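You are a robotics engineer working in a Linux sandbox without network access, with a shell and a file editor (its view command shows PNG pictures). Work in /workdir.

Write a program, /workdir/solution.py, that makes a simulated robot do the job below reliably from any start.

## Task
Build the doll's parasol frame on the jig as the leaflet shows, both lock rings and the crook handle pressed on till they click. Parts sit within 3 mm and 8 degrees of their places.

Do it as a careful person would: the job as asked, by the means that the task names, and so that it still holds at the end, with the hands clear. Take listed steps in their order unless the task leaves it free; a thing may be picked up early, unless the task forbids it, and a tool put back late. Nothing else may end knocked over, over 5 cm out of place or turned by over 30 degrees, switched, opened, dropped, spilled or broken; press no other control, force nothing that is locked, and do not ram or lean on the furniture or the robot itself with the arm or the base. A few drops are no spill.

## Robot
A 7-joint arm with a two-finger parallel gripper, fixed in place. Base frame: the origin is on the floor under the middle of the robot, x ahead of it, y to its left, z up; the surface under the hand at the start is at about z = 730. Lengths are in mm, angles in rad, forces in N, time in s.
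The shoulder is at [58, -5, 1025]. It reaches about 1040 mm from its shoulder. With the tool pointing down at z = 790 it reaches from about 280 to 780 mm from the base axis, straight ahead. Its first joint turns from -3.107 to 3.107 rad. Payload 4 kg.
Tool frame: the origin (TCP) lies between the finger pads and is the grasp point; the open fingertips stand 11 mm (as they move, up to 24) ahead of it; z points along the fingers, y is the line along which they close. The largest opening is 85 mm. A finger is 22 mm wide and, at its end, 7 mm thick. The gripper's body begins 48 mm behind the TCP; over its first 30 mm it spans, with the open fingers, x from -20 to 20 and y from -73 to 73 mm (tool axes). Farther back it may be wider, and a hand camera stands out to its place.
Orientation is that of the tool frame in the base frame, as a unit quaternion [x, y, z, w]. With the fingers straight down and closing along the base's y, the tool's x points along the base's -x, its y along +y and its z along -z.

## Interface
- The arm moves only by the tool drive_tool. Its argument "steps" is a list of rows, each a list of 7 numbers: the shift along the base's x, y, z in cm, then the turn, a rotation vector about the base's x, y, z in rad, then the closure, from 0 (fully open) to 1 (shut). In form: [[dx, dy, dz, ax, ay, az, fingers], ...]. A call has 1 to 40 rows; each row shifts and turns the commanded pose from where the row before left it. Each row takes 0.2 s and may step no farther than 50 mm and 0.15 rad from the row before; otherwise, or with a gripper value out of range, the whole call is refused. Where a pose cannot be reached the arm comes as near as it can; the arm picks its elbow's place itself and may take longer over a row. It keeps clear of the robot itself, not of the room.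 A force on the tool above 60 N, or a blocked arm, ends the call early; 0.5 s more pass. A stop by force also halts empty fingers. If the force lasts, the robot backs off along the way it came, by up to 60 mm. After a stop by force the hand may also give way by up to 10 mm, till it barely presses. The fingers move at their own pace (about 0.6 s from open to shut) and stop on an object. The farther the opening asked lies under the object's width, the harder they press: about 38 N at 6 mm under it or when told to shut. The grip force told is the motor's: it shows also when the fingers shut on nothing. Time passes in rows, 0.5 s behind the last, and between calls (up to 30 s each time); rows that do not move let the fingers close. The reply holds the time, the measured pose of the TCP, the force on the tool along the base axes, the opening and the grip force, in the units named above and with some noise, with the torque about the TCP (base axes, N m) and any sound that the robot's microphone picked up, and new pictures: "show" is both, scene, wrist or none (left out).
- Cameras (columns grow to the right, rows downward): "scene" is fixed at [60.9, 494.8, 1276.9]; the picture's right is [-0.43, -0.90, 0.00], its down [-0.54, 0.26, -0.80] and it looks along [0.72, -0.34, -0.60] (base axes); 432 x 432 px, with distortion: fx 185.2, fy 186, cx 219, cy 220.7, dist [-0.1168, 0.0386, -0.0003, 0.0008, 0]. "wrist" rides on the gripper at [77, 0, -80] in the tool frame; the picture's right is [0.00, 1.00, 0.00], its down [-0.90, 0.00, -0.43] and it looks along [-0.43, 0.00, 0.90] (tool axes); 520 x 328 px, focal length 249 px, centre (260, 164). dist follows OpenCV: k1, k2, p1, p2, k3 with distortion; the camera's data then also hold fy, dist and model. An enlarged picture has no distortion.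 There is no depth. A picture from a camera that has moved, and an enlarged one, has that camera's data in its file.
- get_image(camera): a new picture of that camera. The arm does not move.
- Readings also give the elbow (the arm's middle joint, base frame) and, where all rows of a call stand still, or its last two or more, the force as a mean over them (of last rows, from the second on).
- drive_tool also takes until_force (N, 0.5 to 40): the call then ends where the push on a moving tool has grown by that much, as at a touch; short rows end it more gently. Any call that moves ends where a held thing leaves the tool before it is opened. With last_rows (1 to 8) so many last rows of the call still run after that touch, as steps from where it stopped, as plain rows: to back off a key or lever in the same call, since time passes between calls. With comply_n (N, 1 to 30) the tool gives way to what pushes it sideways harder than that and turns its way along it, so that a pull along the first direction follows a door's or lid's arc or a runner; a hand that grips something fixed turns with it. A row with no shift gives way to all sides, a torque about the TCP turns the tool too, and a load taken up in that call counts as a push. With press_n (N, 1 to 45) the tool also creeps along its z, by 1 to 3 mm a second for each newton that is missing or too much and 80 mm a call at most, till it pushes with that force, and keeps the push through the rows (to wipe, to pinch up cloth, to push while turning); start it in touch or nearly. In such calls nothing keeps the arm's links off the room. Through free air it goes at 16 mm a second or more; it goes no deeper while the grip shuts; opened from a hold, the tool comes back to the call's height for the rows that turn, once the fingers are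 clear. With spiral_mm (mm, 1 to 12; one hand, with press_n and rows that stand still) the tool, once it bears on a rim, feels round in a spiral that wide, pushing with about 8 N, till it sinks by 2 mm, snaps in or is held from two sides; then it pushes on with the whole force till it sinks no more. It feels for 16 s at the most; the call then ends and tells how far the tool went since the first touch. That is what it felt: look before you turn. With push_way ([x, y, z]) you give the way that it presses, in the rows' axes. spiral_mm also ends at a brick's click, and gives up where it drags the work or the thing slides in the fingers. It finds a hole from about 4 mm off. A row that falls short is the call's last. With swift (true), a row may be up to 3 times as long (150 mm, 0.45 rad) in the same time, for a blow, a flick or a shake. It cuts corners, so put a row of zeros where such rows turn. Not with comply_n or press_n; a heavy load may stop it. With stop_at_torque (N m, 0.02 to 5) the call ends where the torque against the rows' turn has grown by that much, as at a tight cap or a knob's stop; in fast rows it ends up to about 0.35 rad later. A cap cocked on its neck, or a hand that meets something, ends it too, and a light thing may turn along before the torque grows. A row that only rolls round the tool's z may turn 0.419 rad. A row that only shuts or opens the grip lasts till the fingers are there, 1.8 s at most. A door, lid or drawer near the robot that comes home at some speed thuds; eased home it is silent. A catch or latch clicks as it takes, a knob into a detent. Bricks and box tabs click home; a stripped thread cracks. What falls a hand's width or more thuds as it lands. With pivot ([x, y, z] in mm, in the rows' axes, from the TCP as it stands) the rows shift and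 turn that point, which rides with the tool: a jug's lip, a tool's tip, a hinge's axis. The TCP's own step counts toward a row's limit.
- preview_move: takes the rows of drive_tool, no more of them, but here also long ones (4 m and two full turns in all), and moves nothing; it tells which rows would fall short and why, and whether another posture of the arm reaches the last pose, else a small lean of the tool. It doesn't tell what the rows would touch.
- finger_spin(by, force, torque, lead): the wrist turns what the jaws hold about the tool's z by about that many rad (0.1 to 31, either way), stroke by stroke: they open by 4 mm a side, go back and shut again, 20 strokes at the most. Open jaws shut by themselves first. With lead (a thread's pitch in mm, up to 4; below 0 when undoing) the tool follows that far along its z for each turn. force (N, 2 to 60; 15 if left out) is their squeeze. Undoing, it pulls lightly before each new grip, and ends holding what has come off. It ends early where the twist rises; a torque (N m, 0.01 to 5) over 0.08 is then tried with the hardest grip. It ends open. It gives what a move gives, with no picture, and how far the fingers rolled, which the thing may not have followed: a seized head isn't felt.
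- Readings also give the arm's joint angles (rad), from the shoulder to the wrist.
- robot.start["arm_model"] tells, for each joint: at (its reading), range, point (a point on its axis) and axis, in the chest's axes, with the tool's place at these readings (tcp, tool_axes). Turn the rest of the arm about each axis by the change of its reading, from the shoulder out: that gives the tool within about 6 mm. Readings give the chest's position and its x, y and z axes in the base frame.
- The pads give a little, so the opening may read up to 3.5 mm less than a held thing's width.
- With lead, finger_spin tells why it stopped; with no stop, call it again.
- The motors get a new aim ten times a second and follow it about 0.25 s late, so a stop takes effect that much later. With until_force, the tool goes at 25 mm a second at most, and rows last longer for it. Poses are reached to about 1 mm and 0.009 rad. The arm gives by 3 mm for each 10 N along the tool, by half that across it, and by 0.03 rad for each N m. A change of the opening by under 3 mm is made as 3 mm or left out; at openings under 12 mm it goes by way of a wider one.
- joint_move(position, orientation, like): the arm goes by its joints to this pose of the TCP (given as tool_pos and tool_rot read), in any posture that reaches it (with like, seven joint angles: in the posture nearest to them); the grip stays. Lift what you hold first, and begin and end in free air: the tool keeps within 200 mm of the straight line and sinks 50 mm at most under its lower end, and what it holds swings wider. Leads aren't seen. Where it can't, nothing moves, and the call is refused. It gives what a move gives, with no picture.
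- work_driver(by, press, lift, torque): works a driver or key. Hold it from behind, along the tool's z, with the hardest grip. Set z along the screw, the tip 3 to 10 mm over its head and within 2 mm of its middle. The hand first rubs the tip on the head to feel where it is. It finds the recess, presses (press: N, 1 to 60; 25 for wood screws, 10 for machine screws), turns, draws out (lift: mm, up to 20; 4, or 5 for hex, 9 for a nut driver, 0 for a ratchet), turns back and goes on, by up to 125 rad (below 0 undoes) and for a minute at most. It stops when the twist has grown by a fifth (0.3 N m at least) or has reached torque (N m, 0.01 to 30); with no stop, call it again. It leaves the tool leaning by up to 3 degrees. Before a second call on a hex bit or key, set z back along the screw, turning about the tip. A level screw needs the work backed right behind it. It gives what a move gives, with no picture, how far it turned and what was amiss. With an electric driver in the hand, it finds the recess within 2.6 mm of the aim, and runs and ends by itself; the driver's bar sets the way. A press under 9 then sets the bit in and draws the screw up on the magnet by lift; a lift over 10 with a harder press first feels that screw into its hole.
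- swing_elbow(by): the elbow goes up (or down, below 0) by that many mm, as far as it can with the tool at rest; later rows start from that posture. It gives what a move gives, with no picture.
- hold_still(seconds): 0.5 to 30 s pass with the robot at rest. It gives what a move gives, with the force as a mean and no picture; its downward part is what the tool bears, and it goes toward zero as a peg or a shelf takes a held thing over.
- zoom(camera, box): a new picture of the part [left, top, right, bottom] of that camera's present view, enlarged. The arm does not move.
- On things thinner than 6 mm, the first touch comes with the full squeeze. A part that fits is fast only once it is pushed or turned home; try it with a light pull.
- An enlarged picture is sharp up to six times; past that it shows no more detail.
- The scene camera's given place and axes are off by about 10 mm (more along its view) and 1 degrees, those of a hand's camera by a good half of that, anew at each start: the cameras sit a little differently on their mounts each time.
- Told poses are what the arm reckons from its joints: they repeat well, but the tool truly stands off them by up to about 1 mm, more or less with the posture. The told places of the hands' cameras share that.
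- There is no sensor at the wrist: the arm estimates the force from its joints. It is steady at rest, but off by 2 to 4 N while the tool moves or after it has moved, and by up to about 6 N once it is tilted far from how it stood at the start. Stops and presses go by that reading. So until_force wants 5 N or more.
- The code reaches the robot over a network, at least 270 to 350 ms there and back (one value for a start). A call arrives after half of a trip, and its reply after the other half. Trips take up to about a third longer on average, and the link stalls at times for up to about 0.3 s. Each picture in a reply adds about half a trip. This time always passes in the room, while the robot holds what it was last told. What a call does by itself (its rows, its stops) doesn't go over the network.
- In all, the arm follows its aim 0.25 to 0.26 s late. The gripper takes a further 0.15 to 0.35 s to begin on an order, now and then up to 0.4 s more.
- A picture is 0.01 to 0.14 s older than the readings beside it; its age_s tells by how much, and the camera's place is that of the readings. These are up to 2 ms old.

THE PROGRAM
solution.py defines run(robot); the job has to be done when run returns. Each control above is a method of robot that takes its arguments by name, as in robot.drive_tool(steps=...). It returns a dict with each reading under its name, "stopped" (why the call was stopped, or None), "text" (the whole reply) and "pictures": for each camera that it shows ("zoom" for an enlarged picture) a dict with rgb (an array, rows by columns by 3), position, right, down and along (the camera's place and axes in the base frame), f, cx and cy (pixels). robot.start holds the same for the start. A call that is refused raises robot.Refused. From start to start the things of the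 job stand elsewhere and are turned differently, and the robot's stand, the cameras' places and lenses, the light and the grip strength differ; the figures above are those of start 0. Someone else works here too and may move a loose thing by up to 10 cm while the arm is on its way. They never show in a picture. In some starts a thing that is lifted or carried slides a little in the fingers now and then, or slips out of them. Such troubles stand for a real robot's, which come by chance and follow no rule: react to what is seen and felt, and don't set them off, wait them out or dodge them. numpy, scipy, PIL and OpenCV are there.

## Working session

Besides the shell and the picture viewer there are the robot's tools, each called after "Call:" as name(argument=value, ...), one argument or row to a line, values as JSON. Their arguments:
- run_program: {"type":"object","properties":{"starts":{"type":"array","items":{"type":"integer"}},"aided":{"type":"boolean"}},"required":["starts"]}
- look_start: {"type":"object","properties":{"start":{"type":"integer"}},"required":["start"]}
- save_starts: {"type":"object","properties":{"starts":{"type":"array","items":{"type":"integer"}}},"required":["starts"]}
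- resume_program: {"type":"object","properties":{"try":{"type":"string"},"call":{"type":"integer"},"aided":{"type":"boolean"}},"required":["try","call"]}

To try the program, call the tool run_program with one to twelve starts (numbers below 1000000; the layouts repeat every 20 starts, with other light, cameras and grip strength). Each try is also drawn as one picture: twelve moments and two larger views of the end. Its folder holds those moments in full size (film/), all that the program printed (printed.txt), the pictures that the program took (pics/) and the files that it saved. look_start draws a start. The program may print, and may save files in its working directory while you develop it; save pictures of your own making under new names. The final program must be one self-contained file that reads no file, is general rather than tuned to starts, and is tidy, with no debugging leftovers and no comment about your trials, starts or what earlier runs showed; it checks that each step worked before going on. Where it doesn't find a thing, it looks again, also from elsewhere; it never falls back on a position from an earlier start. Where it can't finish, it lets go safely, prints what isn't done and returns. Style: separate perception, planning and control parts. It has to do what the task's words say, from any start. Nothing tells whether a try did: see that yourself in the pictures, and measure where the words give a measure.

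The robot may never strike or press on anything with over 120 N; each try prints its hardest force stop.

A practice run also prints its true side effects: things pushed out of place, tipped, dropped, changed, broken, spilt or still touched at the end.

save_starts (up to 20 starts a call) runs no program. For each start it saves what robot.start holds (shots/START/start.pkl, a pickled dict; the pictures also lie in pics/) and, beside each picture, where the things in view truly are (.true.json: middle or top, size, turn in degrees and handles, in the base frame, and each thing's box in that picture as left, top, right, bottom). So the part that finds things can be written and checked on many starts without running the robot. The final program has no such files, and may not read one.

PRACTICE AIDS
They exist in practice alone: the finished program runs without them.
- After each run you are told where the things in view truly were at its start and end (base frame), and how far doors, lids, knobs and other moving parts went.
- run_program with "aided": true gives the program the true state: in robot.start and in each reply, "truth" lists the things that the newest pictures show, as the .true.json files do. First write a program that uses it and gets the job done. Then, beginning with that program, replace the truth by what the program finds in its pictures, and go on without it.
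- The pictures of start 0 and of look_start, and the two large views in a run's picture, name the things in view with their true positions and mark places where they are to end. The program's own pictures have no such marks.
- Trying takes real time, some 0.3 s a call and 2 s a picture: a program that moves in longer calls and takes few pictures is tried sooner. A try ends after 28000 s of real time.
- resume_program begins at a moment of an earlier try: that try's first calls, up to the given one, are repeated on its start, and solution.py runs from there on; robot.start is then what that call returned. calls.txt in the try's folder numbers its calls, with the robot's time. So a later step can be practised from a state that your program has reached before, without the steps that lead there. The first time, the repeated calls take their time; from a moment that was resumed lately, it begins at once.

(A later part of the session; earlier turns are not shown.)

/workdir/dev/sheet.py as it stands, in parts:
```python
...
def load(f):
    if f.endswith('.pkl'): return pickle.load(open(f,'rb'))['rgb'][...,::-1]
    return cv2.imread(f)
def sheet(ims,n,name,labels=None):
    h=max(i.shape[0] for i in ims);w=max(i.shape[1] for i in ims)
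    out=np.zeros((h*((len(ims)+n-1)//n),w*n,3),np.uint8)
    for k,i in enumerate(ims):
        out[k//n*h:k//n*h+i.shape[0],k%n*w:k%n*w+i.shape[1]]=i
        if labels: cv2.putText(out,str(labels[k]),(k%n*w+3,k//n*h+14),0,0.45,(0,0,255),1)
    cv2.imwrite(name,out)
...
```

```bash
cd /workdir && cat dev/hooks.py dev/run10.py dev/survey0.py dev/devlib.py dev/sheet.py; cat dev/overview.txt | cut -c1-260; ls runs/012_start0
```

```text
# ---------------- dev hooks ----------------
import pickle, time, re
np.set_printoptions(precision=2, suppress=True, linewidth=200)
_log = open('log.txt', 'a', buffering=1)
def dlog(*a): print(*a, file=_log)
class Spy:
    def __init__(s, robot): s._r = robot; s.n = 0; s.t = 0
    def __getattr__(s, name):
        f = getattr(s._r, name)
        if name in ('start', 'Refused'): return f
        def g(**kw):
            r = f(**kw); s.n += 1
            if 'tool_pos' in r:
                known = ('time', 'tool_pos', 'tool_rot', 'force', 'moment', 'width', 'gripper_force', 'joint angles', 'elbow', 'chest')
                extra = [l for l in r['text'].split('\n') if l and not l.startswith(known) and not l.startswith('truth')]
                st = kw.get('steps'); s.t = r['time']
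                dlog('  #%d %.1fs %s%s %s pos %s F %s w %.1f %s %s' % (s.n, r['time'], name, len(st) if st else '', {k: v for k, v in kw.items() if k not in ('steps', 'position', 'orientation', 'like')} or '', np.array(r['tool_pos']), np.array(r['force']), r['width'], r['stopped'] or '', ' | '.join(extra)[:300]))
            return r
        return g
_fit = fit; _nfit = [0]
def _name(b):
    if getattr(b, 'kind', None): return b.kind.name.replace(' ', '')
    return {id(JIG): 'jig', id(BOARD): 'board', id(RACK): 'rack', id(LEAFLET): 'leaflet'}.get(id(b.shape), 'body')
def _draw(v, bodies, others):
    im = (255 * (v.rgb[..., ::-1] / 255.) ** 0.75).astype(np.uint8).copy()
    for b in bodies:
        pts, px, n = v.edge_samples(b, [*bodies, *others], 4)
        if not len(pts): continue
        w, s = v.steps(px, n, 3); ok = (s * np.exp(-0.5 * w ** 2)).max(1) > 0.3
        for p, o in zip(np.round(px).astype(int), ok): im[p[1], p[0]] = (0, 255, 0) if o else (255, 0, 255)
    return im
def fit(views, bodies, others=(), *a, **kw):
    import sys
    caller = sys._getframe(1).f_code.co_name
    before = [b.pose for b in bodies]; out = _fit(views, bodies, others, *a, **kw)
    if caller in QUIET: return out
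    _nfit[0] += 1
    for b, p in zip(bodies, before):
        dlog('fit%d %s %s%s score %.2f d %s spread %s' % (_nfit[0], caller, _name(b), '(held)' * b.in_hand, b.score, twist_between(p, b.pose) * [1, 1, 1, 57.3, 57.3, 57.3], b.spread * [1, 1, 1, 57.3, 57.3, 57.3]))
    if kw.get('mount_slack') is not None: dlog('  mount', twist_between(NOMINAL_MOUNT, views[0].mount.pose) * [1, 1, 1, 57.3, 57.3, 57.3], 'wobble', out[:, :3].ravel())
    for k, v in enumerate(views):
        if len(views) > 1 or True: cv2.imwrite('f%03d%s_%s_%s.jpg' % (_nfit[0], 'abcdefghijklmnop'[k] if len(views) > 1 else '', caller, _name(bodies[0])), _draw(v, bodies, others), [1, 92])
    return out
QUIET = ('best_match', 'match_part')
_picture = Arm.picture; _npic = [0]
def _pic(self, *a, **kw):
    aim = self.aim; v = _picture(self, *a, **kw); _npic[0] += 1
    dlog('  pic%d #%d zoom %.1f view-aim %s view-pose %s q %s' % (_npic[0], self.robot.n, v.focal / 249.1, v.tool[:3, 3] - aim[:3, 3], v.tool[:3, 3] - self.pose[:3, 3], self.joints))
    B = BUILDER[0]
    state = [(_name(b), b.pose, b.in_hand, getattr(b, 'placed', False)) for b in [B.jig, B.board, B.rack, B.leaflet, *B.parts] if b is not None]
    cam = v.tool @ NOMINAL_MOUNT
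    pickle.dump(dict(png=cv2.imencode('.png', v.rgb)[1], f=v.focal, cx=v.centre[0], cy=v.centre[1], position=cam[:3, 3], right=cam[:3, 0], down=cam[:3, 1], along=cam[:3, 2], width=self.opening, mount=self.mount.pose, state=state, call=self.robot.n), open('v%03d.pkl' % _npic[0], 'wb'))
    return v
Arm.picture = _pic
BUILDER = [None]
_init = Builder.__init__
def _binit(self, robot):
    BUILDER[0] = self; _init(self, Spy(robot))
Builder.__init__ = _binit
def run(robot):
    B=Builder(robot)
    B.jig=Body(JIG,level_pose([552,170,730],-np.pi/2)); B.board=Body(BOARD,level_pose([546.5,-114.5,730],-np.pi/2)); B.rack=Body(RACK,level_pose([543.5,494.9,730],-6.4*DEG))
    B.leaflet=Body(LEAFLET,level_pose([783,-67,730],11.6*DEG))
    P=lambda k,p: Part(k.shape,p,kind=k)
    B.parts=[P(k,B.board.pose@p) for k,p in ON_BOARD]+[P(k,B.rack.pose@p) for k,p in ON_RACK]+[P(NOTCH,B.board.pose@shift(-42,-105,12)),P(RUNNER,level_pose([532.5,-240,730],-85*DEG)),P(CUP,level_pose([729.5,-116,743],0)@turn_x(np.pi))]
    B.calibrate()
    for step in LEAFLET_STEPS:
        dlog('==',step.kind.name)
        try: B.build(step)
        except Setback as e:
            print(e); dlog('SETBACK',e); B.arm.picture(); return
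def run(robot):
    B=Builder(robot); arm=B.arm
    b0=bearing(arm.pose[:3,3])
    fan=[-20,20,60,100]
    if b0>40*DEG: fan=fan[::-1]
    for b in fan:
        pose=shift(*(500*heading(b*DEG)+[0,0,1110]))@tool_axes(b*DEG,-32*DEG)
        try:
            B.travel([pose]); arm.picture()
        except Setback as e: print(b,e)
import sys,glob,pickle,json,os
sys.path.insert(0,'/workdir/dev')
from sheet import sheet
_src=''
for _f in sorted(glob.glob('/workdir/src/*.py')):
    exec(compile(open(_f).read(),_f,'exec'),globals())
np.set_printoptions(precision=2,suppress=True,linewidth=170)
def load_view(f,mount,opening=None):
    if f.endswith('.pkl'):
        d=pickle.load(open(f,'rb'))
    else:
        d=json.load(open(f[:-4]+'.json')); d['rgb']=cv2.imread(f)[...,::-1]
    v=View(d,mount,opening if opening is not None else d.get('width',85)); v.raw=d; v.name=os.path.basename(f)[:-4]
    return v
def overlay(v,bodies,others=(),scale=1,spacing=4,gamma=0.75,crop=None):
    im=(255*(v.rgb[...,::-1]/255.)**gamma).astype(np.uint8)
    im=cv2.resize(im,None,fx=scale,fy=scale,interpolation=cv2.INTER_CUBIC); allpx=[]
    for b in bodies:
        pts,px,n=v.edge_samples(b,[*bodies,*others],spacing)
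        if not len(pts): continue
        allpx.append(px)
        w,s=v.steps(px,n,3); ok=(s*np.exp(-0.5*w**2)).max(1)>0.3
        for p,o in zip(px,ok):
            q=np.round((p+0.5)*scale-0.5).astype(int)
            im[max(q[1],0):q[1]+1+(scale>1),max(q[0],0):q[0]+1+(scale>1)]=(0,255,0) if o else (255,0,255)
    if crop and allpx:
        c=(np.vstack(allpx).min(0)+np.vstack(allpx).max(0))/2*scale; h=np.array(crop)//2
        c=np.clip(c,h,np.maximum(np.array(im.shape[1::-1])-h,h)).astype(int); im=im[c[1]-h[1]:c[1]+h[1],c[0]-h[0]:c[0]+h[0]]
    return im
SH={'jig':JIG,'board':BOARD,'rack':RACK,'leaflet':LEAFLET}
KI={k.name.replace(' ',''):k for k in (NOTCH,RUNNER,RING,SLEEVE,CUP,COLLAR,CROOK,RIB,STRETCHER)}
def load_pic(run,n,mount=None):
    """view and the world as believed when it was taken"""
    d=pickle.load(open(glob.glob('/workdir/runs/%s*/v%03d.pkl'%(run,n))[0],'rb')); d['rgb']=cv2.imdecode(d['png'],1)
    v=View(d,mount or Body(None,d['mount']),d['width']); v.raw=d
    W=[Body(SH[a],p) if a in SH else Part(KI[a].shape,p,in_hand=h,kind=KI[a],placed=pl) for a,p,h,pl in d['state']]
    return v,W
def D6(a,b): return twist_between(a,b)*[1,1,1,57.3,57.3,57.3]
import sys,pickle,cv2,numpy as np
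def load(f):
    if f.endswith('.pkl'): return pickle.load(open(f,'rb'))['rgb'][...,::-1]
    return cv2.imread(f)
def sheet(ims,n,name,labels=None):
    h=max(i.shape[0] for i in ims);w=max(i.shape[1] for i in ims)
    out=np.zeros((h*((len(ims)+n-1)//n),w*n,3),np.uint8)
    for k,i in enumerate(ims):
        out[k//n*h:k//n*h+i.shape[0],k%n*w:k%n*w+i.shape[1]]=i
        if labels: cv2.putText(out,str(labels[k]),(k%n*w+3,k//n*h+14),0,0.45,(0,0,255),1)
    cv2.imwrite(name,out)
if __name__=='__main__':
    n=int(sys.argv[1]); sc=float(sys.argv[2]); fs=sys.argv[3:]
    ims=[load(f) for f in fs]
    if sc!=1: ims=[cv2.resize(i,None,fx=sc,fy=sc,interpolation=cv2.INTER_AREA if sc<1 else cv2.INTER_CUBIC) for i in ims]
    sheet(ims,n,'/workdir/dev/s.png',[f.split('/')[-1].split('.')[0] for f in fs])
== 0 [542.8, 30.5, 999.2] [0.0, 1.0, 0.0, 0.0] [  60.9  494.8 1276.9] (432, 432, 3) (328, 520, 3) 249.1 [57.6, -4.8, 0.0] [-0.0, -0.0, 1024.8]
    gold tip cup (734.0, -183.0, 736.0) [30.0, 30.0, 13.0] 130.0 0 [730.0, 743.0] {}
    long bamboo rib (571.0, 515.0, 760.0) [152.0, 12.0, 16.0] 5.0 0 [752.0, 768.0] {}
    red collar (652.0, -123.0, 751.0) [17.0, 18.0, 11.0] -90.0 0 [746.0, 757.0] {}
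    red stretcher (433.0, 502.0, 755.0) [89.0, 12.0, 6.0] 5.0 0 [752.0, 758.0] {}
    short black notch (712.0, -259.0, 748.0) [50.0, 51.0, 24.0] -159.0 15 [727.0, 769.0] {}
    tall green runner (414.0, -267.0, 759.0) [50.0, 51.0, 44.0] 167.0 20 [728.0, 790.0] {}
    yellow stop sleeve (582.0, -123.0, 753.0) [17.0, 18.0, 22.0] -90.0 0 [742.0, 764.0] {}
== 1 [399.6, 230.0, 1068.4] [0.0, 1.0, 0.0, 0.0] [ 402.8 -487.8 1437.6] (432, 432, 3) (328, 520, 3) 249.1 [61.2, -5.2, 0.0] [0.0, 0.2, 1024.7]
    blue frame jig (412.0, 440.0, 830.0) [324.0, 286.0, 200.0] -45.0 0 [730.0, 930.0] {}
    crook handle (717.0, 266.0, 774.0) [53.0, 14.0, 66.0] -48.0 3 [740.0, 809.0] {}
    gold tip cup (799.0, 213.0, 736.0) [30.0, 30.0, 13.0] -89.0 0 [730.0, 743.0] {}
    hub board (605.0, 232.0, 743.0) [170.0, 290.0, 26.0] -48.0 0 [730.0, 756.0] {}
    long bamboo rib (148.0, 751.0, 760.0) [152.0, 12.0, 16.0] 45.0 0 [752.0, 768.0] {}
    red collar (655.0, 333.0, 751.0) [17.0, 18.0, 11.0] -48.0 0 [746.0, 757.0] {}
    short black notch (504.0, 154.0, 754.0) [50.0, 51.0, 24.0] -61.0 0 [742.0, 766.0] {}
    tall green runner (685.0, 149.0, 752.0) [50.0, 51.0, 44.0] -98.0 0 [730.0, 774.0] {}
    white lock ring (551.0, 239.0, 752.0) [50.0, 50.0, 8.0] -48.0 0 [748.0, 756.0] {}
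    white lock ring (608.0, 177.0, 752.0) [50.0, 50.0, 8.0] -48.0 0 [748.0, 756.0] {}
    yellow stop sleeve (603.0, 286.0, 753.0) [17.0, 18.0, 22.0] -48.0 0 [742.0, 764.0] {}
== 2 [451.5, 302.6, 983.6] [0.0, 1.0, -0.001, 0.001] [  56.5  642.5 1434.6] (432, 432, 3) (328, 520, 3) 249.1 [62.5, -4.8, 0.0] [-0.0, 0.1, 1024.9]
    long bamboo rib (624.0, 406.0, 760.0) [152.0, 12.0, 16.0] -1.0 0 [752.0, 768.0] {}
    red collar (643.0, -74.0, 751.0) [17.0, 18.0, 11.0] -86.0 0 [746.0, 757.0] {}
    red stretcher (485.0, 407.0, 755.0) [89.0, 12.0, 6.0] -1.0 0 [752.0, 758.0] {}
    short black notch (369.0, -107.0, 748.0) [50.0, 51.0, 24.0] 100.0 14 [729.0, 766.0] {}
    tall green runner (434.0, -202.0, 764.0) [50.0, 51.0, 44.0] -154.0 0 [742.0, 786.0] {}
    yellow stop sleeve (573.0, -79.0, 753.0) [17.0, 18.0, 22.0] -86.0 0 [742.0, 764.0] {}
== 3 [350.5, 298.0, 1067.8] [0.0, 1.0, 0.0, 0.0] [  56.4  502.7 1272.7] (432, 432, 3) (328, 520, 3) 249.1 [63.7, -3.9, 0.0] [0.1, -0.1, 1024.7]
    gold tip cup (660.0, 180.0, 736.0) [30.0, 30.0, 13.0] -20.0 0 [730.0, 743.0] {}
    long bamboo rib (118.0, 793.0, 760.0) [152.0, 12.0, 16.0] 55.0 0 [752.0, 768.0] {}
    red collar (619.0, 374.0, 751.0) [17.0, 18.0, 11.0] -45.0 0 [746.0, 757.0] {}
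    red stretcher (39.0, 679.0, 755.0) [89.0, 12.0, 6.0] 55.0 0 [752.0, 758.0] {}
    short black notch (477.0, 194.0, 754.0) [50.0, 51.0, 24.0] 41.0 0 [742.0, 766.0] {}
    tall green runner (588.0, 104.0, 752.0) [50.0, 51.0, 44.0] 78.0 0 [730.0, 774.0] {}
    yellow stop sleeve (569.0, 325.0, 753.0) [17.0, 18.0, 22.0] -45.0 0 [742.0, 764.0] {}
== 4 [378.0, 261.9, 1081.8] [0.0, 1.0, 0.0, 0.0] [  56.2  499.8 1432.2] (432, 432, 3) (328, 520, 3) 249.1 [62.5, -4.8, 0.0] [0.0, 0.1, 1024.6]
    gold tip cup (576.0, 49.0, 736.0) [30.0, 30.0, 13.0] 81.0 0 [730.0, 743.0] {}
    long bamboo rib (46.0, 734.0, 760.0) [152.0, 12.0, 16.0] 56.0 0 [752.0, 768.0] {}
    red collar (548.0, 303.0, 751.0) [17.0, 18.0, 11.0] -45.0 0 [746.0, 757.0] {}
    red stretcher (-31.0, 619.0, 755.0) [89.0, 12.0, 6.0] 56.0 0 [752.0, 758.0] {}
    short black notch (379.0, 105.0, 751.0) [50.0, 51.0, 24.0] -1.0 24 [726.0, 776.0] {}
    tall green runner (453.0, 26.0, 759.0) [50.0, 51.0, 44.0] 12.0 21 [727.0, 792.0] {}
    yellow stop sleeve (499.0, 254.0, 753.0) [17.0, 18.0, 22.0] -45.0 0 [742.0, 764.0] {}
== 5 [531.0, -116.2, 994.7] [-0.001, 1.0, 0.0, -0.001] [ 227.1  641.2 1276. ] (432, 432, 3) (328, 520, 3) 249.1 [61.2, -5.2, 0.0] [-0.1, 0.0, 1024.8]
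    gold tip cup (624.0, -271.0, 736.0) [30.0, 30.0, 13.0] 33.0 0 [730.0, 743.0] {}
    long bamboo rib (573.0, 589.0, 760.0) [152.0, 12.0, 16.0] 13.0 0 [752.0, 768.0] {}
    red collar (667.0, -79.0, 751.0) [17.0, 18.0, 11.0] -89.0 0 [746.0, 757.0] {}
    red stretcher (437.0, 558.0, 755.0) [89.0, 12.0, 6.0] 13.0 0 [752.0, 758.0] {}
    short black notch (457.0, -82.0, 754.0) [50.0, 51.0, 24.0] -89.0 0 [742.0, 766.0] {}
    tall green runner (394.0, -216.0, 752.0) [50.0, 51.0, 44.0] 57.0 0 [730.0, 774.0] {}
    yellow stop sleeve (597.0, -80.0, 753.0) [17.0, 18.0, 22.0] -89.0 0 [742.0, 764.0] {}
== 6 [394.0, 239.3, 989.0] [-0.001, 1.0, 0.0, 0.0] [ 226.8 -490.2 1276.6] (432, 432, 3) (328, 520, 3) 249.1 [61.5, -5.2, 0.0] [-0.1, 0.0, 1024.9]
    gold tip cup (483.0, -307.0, 736.0) [30.0, 30.0, 13.0] -116.0 0 [730.0, 743.0] {}
    long bamboo rib (626.0, 359.0, 760.0) [152.0, 12.0, 16.0] -12.0 0 [752.0, 768.0] {}
    red collar (702.0, -123.0, 751.0) [17.0, 18.0, 11.0] -90.0 0 [746.0, 757.0] {}
    red stretcher (497.0, 420.0, 755.0) [89.0, 12.0, 6.0] -12.0 0 [752.0, 758.0] {}
    short black notch (767.0, -220.0, 748.0) [50.0, 51.0, 24.0] 69.0 15 [728.0, 768.0] {}
    tall green runner (429.0, -195.0, 758.0) [50.0, 51.0, 44.0] -100.0 17 [729.0, 788.0] {}
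    yellow stop sleeve (632.0, -123.0, 753.0) [17.0, 18.0, 22.0] -90.0 0 [742.0, 764.0] {}
== 7 [466.5, 184.6, 1015.1] [-0.001, 1.0, -0.001, 0.0] [ 222.9  644.6 1432.2] (432, 432, 3) (328, 520, 3) 249.1 [59.7, -5.4, 0.0] [-0.0, -0.1, 1024.8]
    gold tip cup (725.0, 215.0, 743.0) [30.0, 30.0, 13.0] -117.0 30 [728.0, 757.0] {}
    long bamboo rib (164.0, 744.0, 760.0) [152.0, 12.0, 16.0] 45.0 0 [752.0, 768.0] {}
    red collar (639.0, 331.0, 751.0) [17.0, 18.0, 11.0] -37.0 0 [746.0, 757.0] {}
    red stretcher (67.0, 645.0, 755.0) [89.0, 12.0, 6.0] 45.0 0 [752.0, 758.0] {}
    short black notch (515.0, 98.0, 750.0) [50.0, 51.0, 24.0] 95.0 21 [726.0, 774.0] {}
    tall green runner (575.0, 47.0, 759.0) [50.0, 51.0, 44.0] 136.0 21 [728.0, 791.0] {}
    yellow stop sleeve (597.0, 275.0, 753.0) [17.0, 18.0, 22.0] -37.0 0 [742.0, 764.0] {}
== 8 [446.6, 24.9, 1043.5] [0.0, 1.0, 0.0, 0.001] [ 226.8  644.  1434. ] (432, 432, 3) (328, 520, 3) 249.1 [64.2, 3.3, 0.0] [-0.1, 0.0, 1024.7]
    gold tip cup (467.0, -249.0, 736.0) [30.0, 30.0, 13.0] -139.0 0 [730.0, 743.0] {}
    long bamboo rib (585.0, 566.0, 760.0) [152.0, 12.0, 16.0] 4.0 0 [752.0, 768.0] {}
    red collar (659.0, -74.0, 751.0) [17.0, 18.0, 11.0] -89.0 0 [746.0, 757.0] {}
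    red stretcher (447.0, 558.0, 755.0) [89.0, 12.0, 6.0] 4.0 0 [752.0, 758.0] {}
    short black notch (391.0, -94.0, 749.0) [50.0, 51.0, 24.0] 14.0 17 [729.0, 769.0] {}
    tall green runner (395.0, -172.0, 759.0) [50.0, 51.0, 44.0] -174.0 21 [729.0, 790.0] {}
    yellow stop sleeve (589.0, -75.0, 753.0) [17.0, 18.0, 22.0] -89.0 0 [742.0, 764.0] {}
== 9 [234.5, 393.7, 1066.2] [0.0, 1.0, 0.0, 0.001] [  54.  -639.3 1436.2] (432, 432, 3) (328, 520, 3) 249.1 [64.9, -2.3, 0.0] [-0.1, 0.1, 1024.7]
    gold tip cup (373.0, -148.0, 736.0) [30.0, 30.0, 13.0] 105.0 0 [730.0, 743.0] {}
    long bamboo rib (598.0, 589.0, 760.0) [152.0, 12.0, 16.0] 3.0 0 [752.0, 768.0] {}
    red stretcher (459.0, 583.0, 755.0) [89.0, 12.0, 6.0] 3.0 0 [752.0, 758.0] {}
    short black notch (442.0, -73.0, 754.0) [50.0, 51.0, 24.0] -90.0 0 [742.0, 766.0] {}
    tall green runner (442.0, -236.0, 752.0) [50.0, 51.0, 44.0] 33.0 0 [730.0, 774.0] {}
    yellow stop sleeve (582.0, -73.0, 753.0) [17.0, 18.0, 22.0] -90.0 0 [742.0, 764.0] {}
== 10 [447.4, 105.8, 1081.9] [0.0, 1.0, 0.0, -0.001] [ 228.7  495.1 1274.7] (432, 432, 3) (328, 520, 3) 249.1 [57.2, -4.6, 0.0] [-0.0, 0.1, 1024.8]
    gold tip cup (730.0, -117.0, 736.0) [30.0, 30.0, 13.0] 156.0 180 [730.0, 743.0] {}
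    long bamboo rib (582.0, 405.0, 760.0) [152.0, 12.0, 16.0] -7.0 0 [752.0, 768.0] {}
    red collar (652.0, -73.0, 751.0) [17.0, 18.0, 11.0] -90.0 0 [746.0, 757.0] {}
    red stretcher (448.0, 454.0, 755.0) [89.0, 12.0, 6.0] -7.0 0 [752.0, 758.0] {}
    short black notch (442.0, -73.0, 754.0) [50.0, 51.0, 24.0] -90.0 0 [742.0, 766.0] {}
    tall green runner (533.0, -241.0, 752.0) [50.0, 51.0, 44.0] -85.0 0 [730.0, 774.0] {}
    yellow stop sleeve (582.0, -73.0, 753.0) [17.0, 18.0, 22.0] -90.0 0 [742.0, 764.0] {}
== 11 [282.8, 381.9, 1022.0] [0.0, 1.0, -0.001, 0.0] [ 396.7 -636.1 1281.1] (432, 432, 3) (328, 520, 3) 249.1 [64.5, -3.0, 0.0] [-0.1, 0.0, 1024.8]
    blue frame jig (305.0, 475.0, 830.0) [324.0, 286.0, 200.0] -45.0 0 [730.0, 930.0] {}
    crook handle (613.0, 309.0, 774.0) [53.0, 14.0, 66.0] -45.0 3 [740.0, 809.0] {}
    gold tip cup (598.0, 247.0, 748.0) [30.0, 30.0, 13.0] -150.0 0 [742.0, 755.0] {}
    hub board (503.0, 270.0, 743.0) [170.0, 290.0, 26.0] -45.0 0 [730.0, 756.0] {}
    long bamboo rib (135.0, 740.0, 760.0) [152.0, 12.0, 16.0] 37.0 0 [752.0, 768.0] {}
    red collar (548.0, 374.0, 751.0) [17.0, 18.0, 11.0] -45.0 0 [746.0, 757.0] {}
    short black notch (454.0, 74.0, 742.0) [50.0, 51.0, 24.0] -135.0 0 [730.0, 754.0] {}
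    tall green runner (575.0, 176.0, 752.0) [50.0, 51.0, 44.0] -115.0 0 [730.0, 774.0] {}
    white lock ring (449.0, 275.0, 752.0) [50.0, 50.0, 8.0] -45.0 0 [748.0, 756.0] {}
    white lock ring (508.0, 216.0, 752.0) [50.0, 50.0, 8.0] -45.0 0 [748.0, 756.0] {}
    yellow stop sleeve (499.0, 325.0, 753.0) [17.0, 18.0, 22.0] -45.0 0 [742.0, 764.0] {}
== 12 [-75.1, 416.6, 1021.6] [0.0, 1.0, 0.001, -0.001] [  51.8  499.3 1431. ] (432, 432, 3) (328, 520, 3) 249.1 [65.4, -0.1, 0.0] [0.0, -0.1, 1024.6]
    gold tip cup (588.0, 333.0, 748.0) [30.0, 30.0, 13.0] 99.0 0 [742.0, 755.0] {}
    long bamboo rib (75.0, 807.0, 760.0) [152.0, 12.0, 16.0] 46.0 0 [752.0, 768.0] {}
    red stretcher (-21.0, 707.0, 755.0) [89.0, 12.0, 6.0] 46.0 0 [752.0, 758.0] {}
    short black notch (532.0, 121.0, 742.0) [50.0, 51.0, 24.0] -63.0 0 [730.0, 754.0] {}
    tall green runner (606.0, 193.0, 752.0) [50.0, 51.0, 44.0] -112.0 0 [730.0, 774.0] {}
    yellow stop sleeve (532.0, 350.0, 753.0) [17.0, 18.0, 22.0] -43.0 0 [742.0, 764.0] {}
== 13 [388.1, 321.6, 1041.2] [-0.001, 1.0, 0.001, 0.001] [ 398.3 -489.1 1275.7] (432, 432, 3) (328, 520, 3) 249.1 [63.7, -3.9, 0.0] [0.1, 0.0, 1025.0]
    gold tip cup (675.0, -247.0, 736.0) [30.0, 30.0, 13.0] -117.0 0 [730.0, 743.0] {}
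    long bamboo rib (574.0, 391.0, 760.0) [152.0, 12.0, 16.0] -4.0 0 [752.0, 768.0] {}
    red collar (652.0, -73.0, 751.0) [17.0, 18.0, 11.0] -90.0 0 [746.0, 757.0] {}
    red stretcher (438.0, 435.0, 755.0) [89.0, 12.0, 6.0] -4.0 0 [752.0, 758.0] {}
    short black notch (442.0, -73.0, 754.0) [50.0, 51.0, 24.0] -90.0 0 [742.0, 766.0] {}
    tall green runner (555.0, -233.0, 752.0) [50.0, 51.0, 44.0] -32.0 0 [730.0, 774.0] {}
    yellow stop sleeve (582.0, -73.0, 753.0) [17.0, 18.0, 22.0] -90.0 0 [742.0, 764.0] {}
== 14 [292.8, 354.2, 985.7] [-0.001, 1.0, -0.001, 0.0] [  57.1  494.7 1433.7] (432, 432, 3) (328, 520, 3) 249.1 [64.5, -3.0, 0.0] [-0.2, 0.0, 1024.8]
    gold tip cup (367.0, -176.0, 748.0) [30.0, 30.0, 13.0] -142.0 0 [742.0, 755.0] {}
    long bamboo rib (559.0, 596.0, 760.0) [152.0, 12.0, 16.0] 9.0 0 [752.0, 768.0] {}
    red collar (602.0, -73.0, 751.0) [17.0, 18.0, 11.0] -90.0 0 [746.0, 757.0] {}
    red stretcher (422.0, 573.0, 755.0) [89.0, 12.0, 6.0] 9.0 0 [752.0, 758.0] {}
    short black notch (461.0, -241.0, 742.0) [50.0, 51.0, 24.0] 30.0 0 [730.0, 754.0] {}
    tall green runner (596.0, -242.0, 752.0) [50.0, 51.0, 44.0] 163.0 0 [730.0, 774.0] {}
    yellow stop sleeve (532.0, -73.0, 753.0) [17.0, 18.0, 22.0] -90.0 0 [742.0, 764.0] {}
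== 15 [411.4, 196.1, 1042.4] [0.0, 1.0, 0.0, 0.0] [ 400.3 -635.2 1283.2] (432, 432, 3) (328, 520, 3) 249.1 [60.1, -5.4, 0.0] [0.1, -0.1, 1024.8]
    blue frame jig (341.0, 440.0, 830.0) [324.0, 286.0, 200.0] -45.0 0 [730.0, 930.0] {}
    crook handle (648.0, 274.0, 774.0) [53.0, 14.0, 66.0] -45.0 3 [740.0, 809.0] {}
    gold tip cup (573.0, 72.0, 736.0) [30.0, 30.0, 13.0] 130.0 0 [730.0, 743.0] {}
    hub board (539.0, 235.0, 743.0) [170.0, 290.0, 26.0] -45.0 0 [730.0, 756.0] {}
    long bamboo rib (90.0, 775.0, 760.0) [152.0, 12.0, 16.0] 40.0 0 [752.0, 768.0] {}
    red collar (583.0, 339.0, 751.0) [17.0, 18.0, 11.0] -45.0 0 [746.0, 757.0] {}
    short black notch (435.0, 190.0, 754.0) [50.0, 51.0, 24.0] -45.0 0 [742.0, 766.0] {}
    tall green runner (726.0, 250.0, 752.0) [50.0, 51.0, 44.0] 38.0 0 [730.0, 774.0] {}
    white lock ring (484.0, 240.0, 752.0) [50.0, 50.0, 8.0] -45.0 0 [748.0, 756.0] {}
    white lock ring (544.0, 180.0, 752.0) [50.0, 50.0, 8.0] -45.0 0 [748.0, 756.0] {}
    yellow stop sleeve (534.0, 289.0, 753.0) [17.0, 18.0, 22.0] -45.0 0 [742.0, 764.0] {}
== 16 [143.3, 451.4, 982.3] [-0.001, 1.0, 0.001, 0.0] [ 397.8 -636.8 1439. ] (432, 432, 3) (328, 520, 3) 249.1 [65.2, -1.2, 0.0] [-0.2, -0.1, 1024.7]
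    crook handle (648.0, 344.0, 774.0) [53.0, 14.0, 66.0] -45.0 3 [740.0, 809.0] {}
    gold tip cup (390.0, 196.0, 736.0) [30.0, 30.0, 13.0] 145.0 0 [730.0, 743.0] {}
    long bamboo rib (138.0, 769.0, 760.0) [152.0, 12.0, 16.0] 35.0 0 [752.0, 768.0] {}
    red stretcher (5.0, 717.0, 755.0) [89.0, 12.0, 6.0] 35.0 0 [752.0, 758.0] {}
    short black notch (435.0, 261.0, 754.0) [50.0, 51.0, 24.0] -45.0 0 [742.0, 766.0] {}
    tall green runner (639.0, 255.0, 758.0) [50.0, 51.0, 44.0] -136.0 17 [730.0, 787.0] {}
    white lock ring (484.0, 310.0, 752.0) [50.0, 50.0, 8.0] -45.0 0 [748.0, 756.0] {}
    white lock ring (544.0, 251.0, 752.0) [50.0, 50.0, 8.0] -45.0 0 [748.0, 756.0] {}
    yellow stop sleeve (534.0, 360.0, 753.0) [17.0, 18.0, 22.0] -45.0 0 [742.0, 764.0] {}
== 17 [401.2, 353.2, 1011.6] [0.0, 1.0, 0.0, 0.0] [ 397.3  643.6 1271.4] (432, 432, 3) (328, 520, 3) 249.1 [63.8, -3.8, 0.0] [-0.0, 0.1, 1024.8]
    gold tip cup (593.0, 271.0, 748.0) [30.0, 30.0, 13.0] 122.0 0 [742.0, 755.0] {}
    long bamboo rib (89.0, 760.0, 760.0) [152.0, 12.0, 16.0] 35.0 0 [752.0, 768.0] {}
    red collar (583.0, 339.0, 751.0) [17.0, 18.0, 11.0] -45.0 0 [746.0, 757.0] {}
    red stretcher (-24.0, 680.0, 755.0) [89.0, 12.0, 6.0] 35.0 0 [752.0, 758.0] {}
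    short black notch (609.0, 128.0, 742.0) [50.0, 51.0, 24.0] -138.0 0 [730.0, 754.0] {}
    tall green runner (494.0, 57.0, 759.0) [50.0, 51.0, 44.0] 112.0 19 [728.0, 790.0] {}
    yellow stop sleeve (534.0, 289.0, 753.0) [17.0, 18.0, 22.0] -45.0 0 [742.0, 764.0] {}
== 18 [422.1, 123.4, 1062.8] [0.0, 1.0, 0.0, 0.001] [ 228.8 -638.6 1281.4] (432, 432, 3) (328, 520, 3) 249.1 [57.8, -4.9, 0.0] [-0.1, 0.1, 1024.8]
    gold tip cup (529.0, -276.0, 736.0) [30.0, 30.0, 13.0] -96.0 0 [730.0, 743.0] {}
    long bamboo rib (615.0, 585.0, 760.0) [152.0, 12.0, 16.0] 2.0 0 [752.0, 768.0] {}
    red stretcher (478.0, 546.0, 755.0) [89.0, 12.0, 6.0] 2.0 0 [752.0, 758.0] {}
    short black notch (492.0, -73.0, 754.0) [50.0, 51.0, 24.0] -90.0 0 [742.0, 766.0] {}
    tall green runner (429.0, -160.0, 758.0) [50.0, 51.0, 44.0] 47.0 17 [727.0, 789.0] {}
    white lock ring (562.0, -73.0, 752.0) [50.0, 50.0, 8.0] -90.0 0 [748.0, 756.0] {}
    yellow stop sleeve (632.0, -73.0, 753.0) [17.0, 18.0, 22.0] -90.0 0 [742.0, 764.0] {}
== 19 [519.1, -161.3, 1013.5] [-0.001, 1.0, 0.0, 0.0] [ 222.2 -639.9 1435. ] (432, 432, 3) (328, 520, 3) 249.1 [60.5, -5.4, 0.0] [-0.0, 0.1, 1024.9]
    crook handle (652.0, -115.0, 774.0) [53.0, 14.0, 66.0] -90.0 3 [740.0, 809.0] {}
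    frame leaflet (893.0, 1.0, 863.0) [420.0, 193.0, 265.0] -84.0 0 [730.0, 995.0] {}
    gold tip cup (610.0, -190.0, 736.0) [30.0, 30.0, 13.0] -172.0 0 [730.0, 743.0] {}
    hub board (547.0, -65.0, 743.0) [170.0, 290.0, 26.0] -90.0 0 [730.0, 756.0] {}
    long bamboo rib (596.0, 610.0, 760.0) [152.0, 12.0, 16.0] 5.0 0 [752.0, 768.0] {}
    red collar (652.0, -23.0, 751.0) [17.0, 18.0, 11.0] -90.0 0 [746.0, 757.0] {}
    short black notch (407.0, -197.0, 742.0) [50.0, 51.0, 24.0] 103.0 0 [730.0, 754.0] {}
    tall green runner (718.0, -61.0, 752.0) [50.0, 51.0, 44.0] 25.0 0 [730.0, 774.0] {}
    white lock ring (512.0, -107.0, 752.0) [50.0, 50.0, 8.0] -90.0 0 [748.0, 756.0] {}
    white lock ring (512.0, -23.0, 752.0) [50.0, 50.0, 8.0] -90.0 0 [748.0, 756.0] {}
    yellow stop sleeve (582.0, -23.0, 753.0) [17.0, 18.0, 22.0] -90.0 0 [742.0, 764.0] {}
calls.txt
film
film.png
log.txt
pics
printed.txt
solution.py
v001.pkl
v002.pkl
v003.pkl
v004.pkl
```

```bash
cd /workdir && cat > dev/vs.py <<'E'
import sys; sys.path.insert(0,'/workdir/dev')
import pickle,cv2,glob,numpy as np
from sheet import sheet
# vs.py ncol scale files...
n=int(sys.argv[1]); sc=float(sys.argv[2]); fs=sys.argv[3:]
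ims=[]
for f in fs:
    im=cv2.imdecode(pickle.load(open(f,'rb'))['png'],1)[...,::-1] if f.endswith('.pkl') else cv2.imread(f)
    if sc!=1: im=cv2.resize(im,None,fx=sc,fy=sc,interpolation=cv2.INTER_AREA if sc<1 else cv2.INTER_CUBIC)
    ims.append(im)
sheet(ims,n,'/workdir/dev/s.png',['/'.join(f.split('/')[-2:]).split('.')[0].replace('_start','.') for f in fs])
E
python3 dev/vs.py 4 0.8 runs/012_start{0,1,2,3,4}/v00?.pkl
```

```text
(no output)
```

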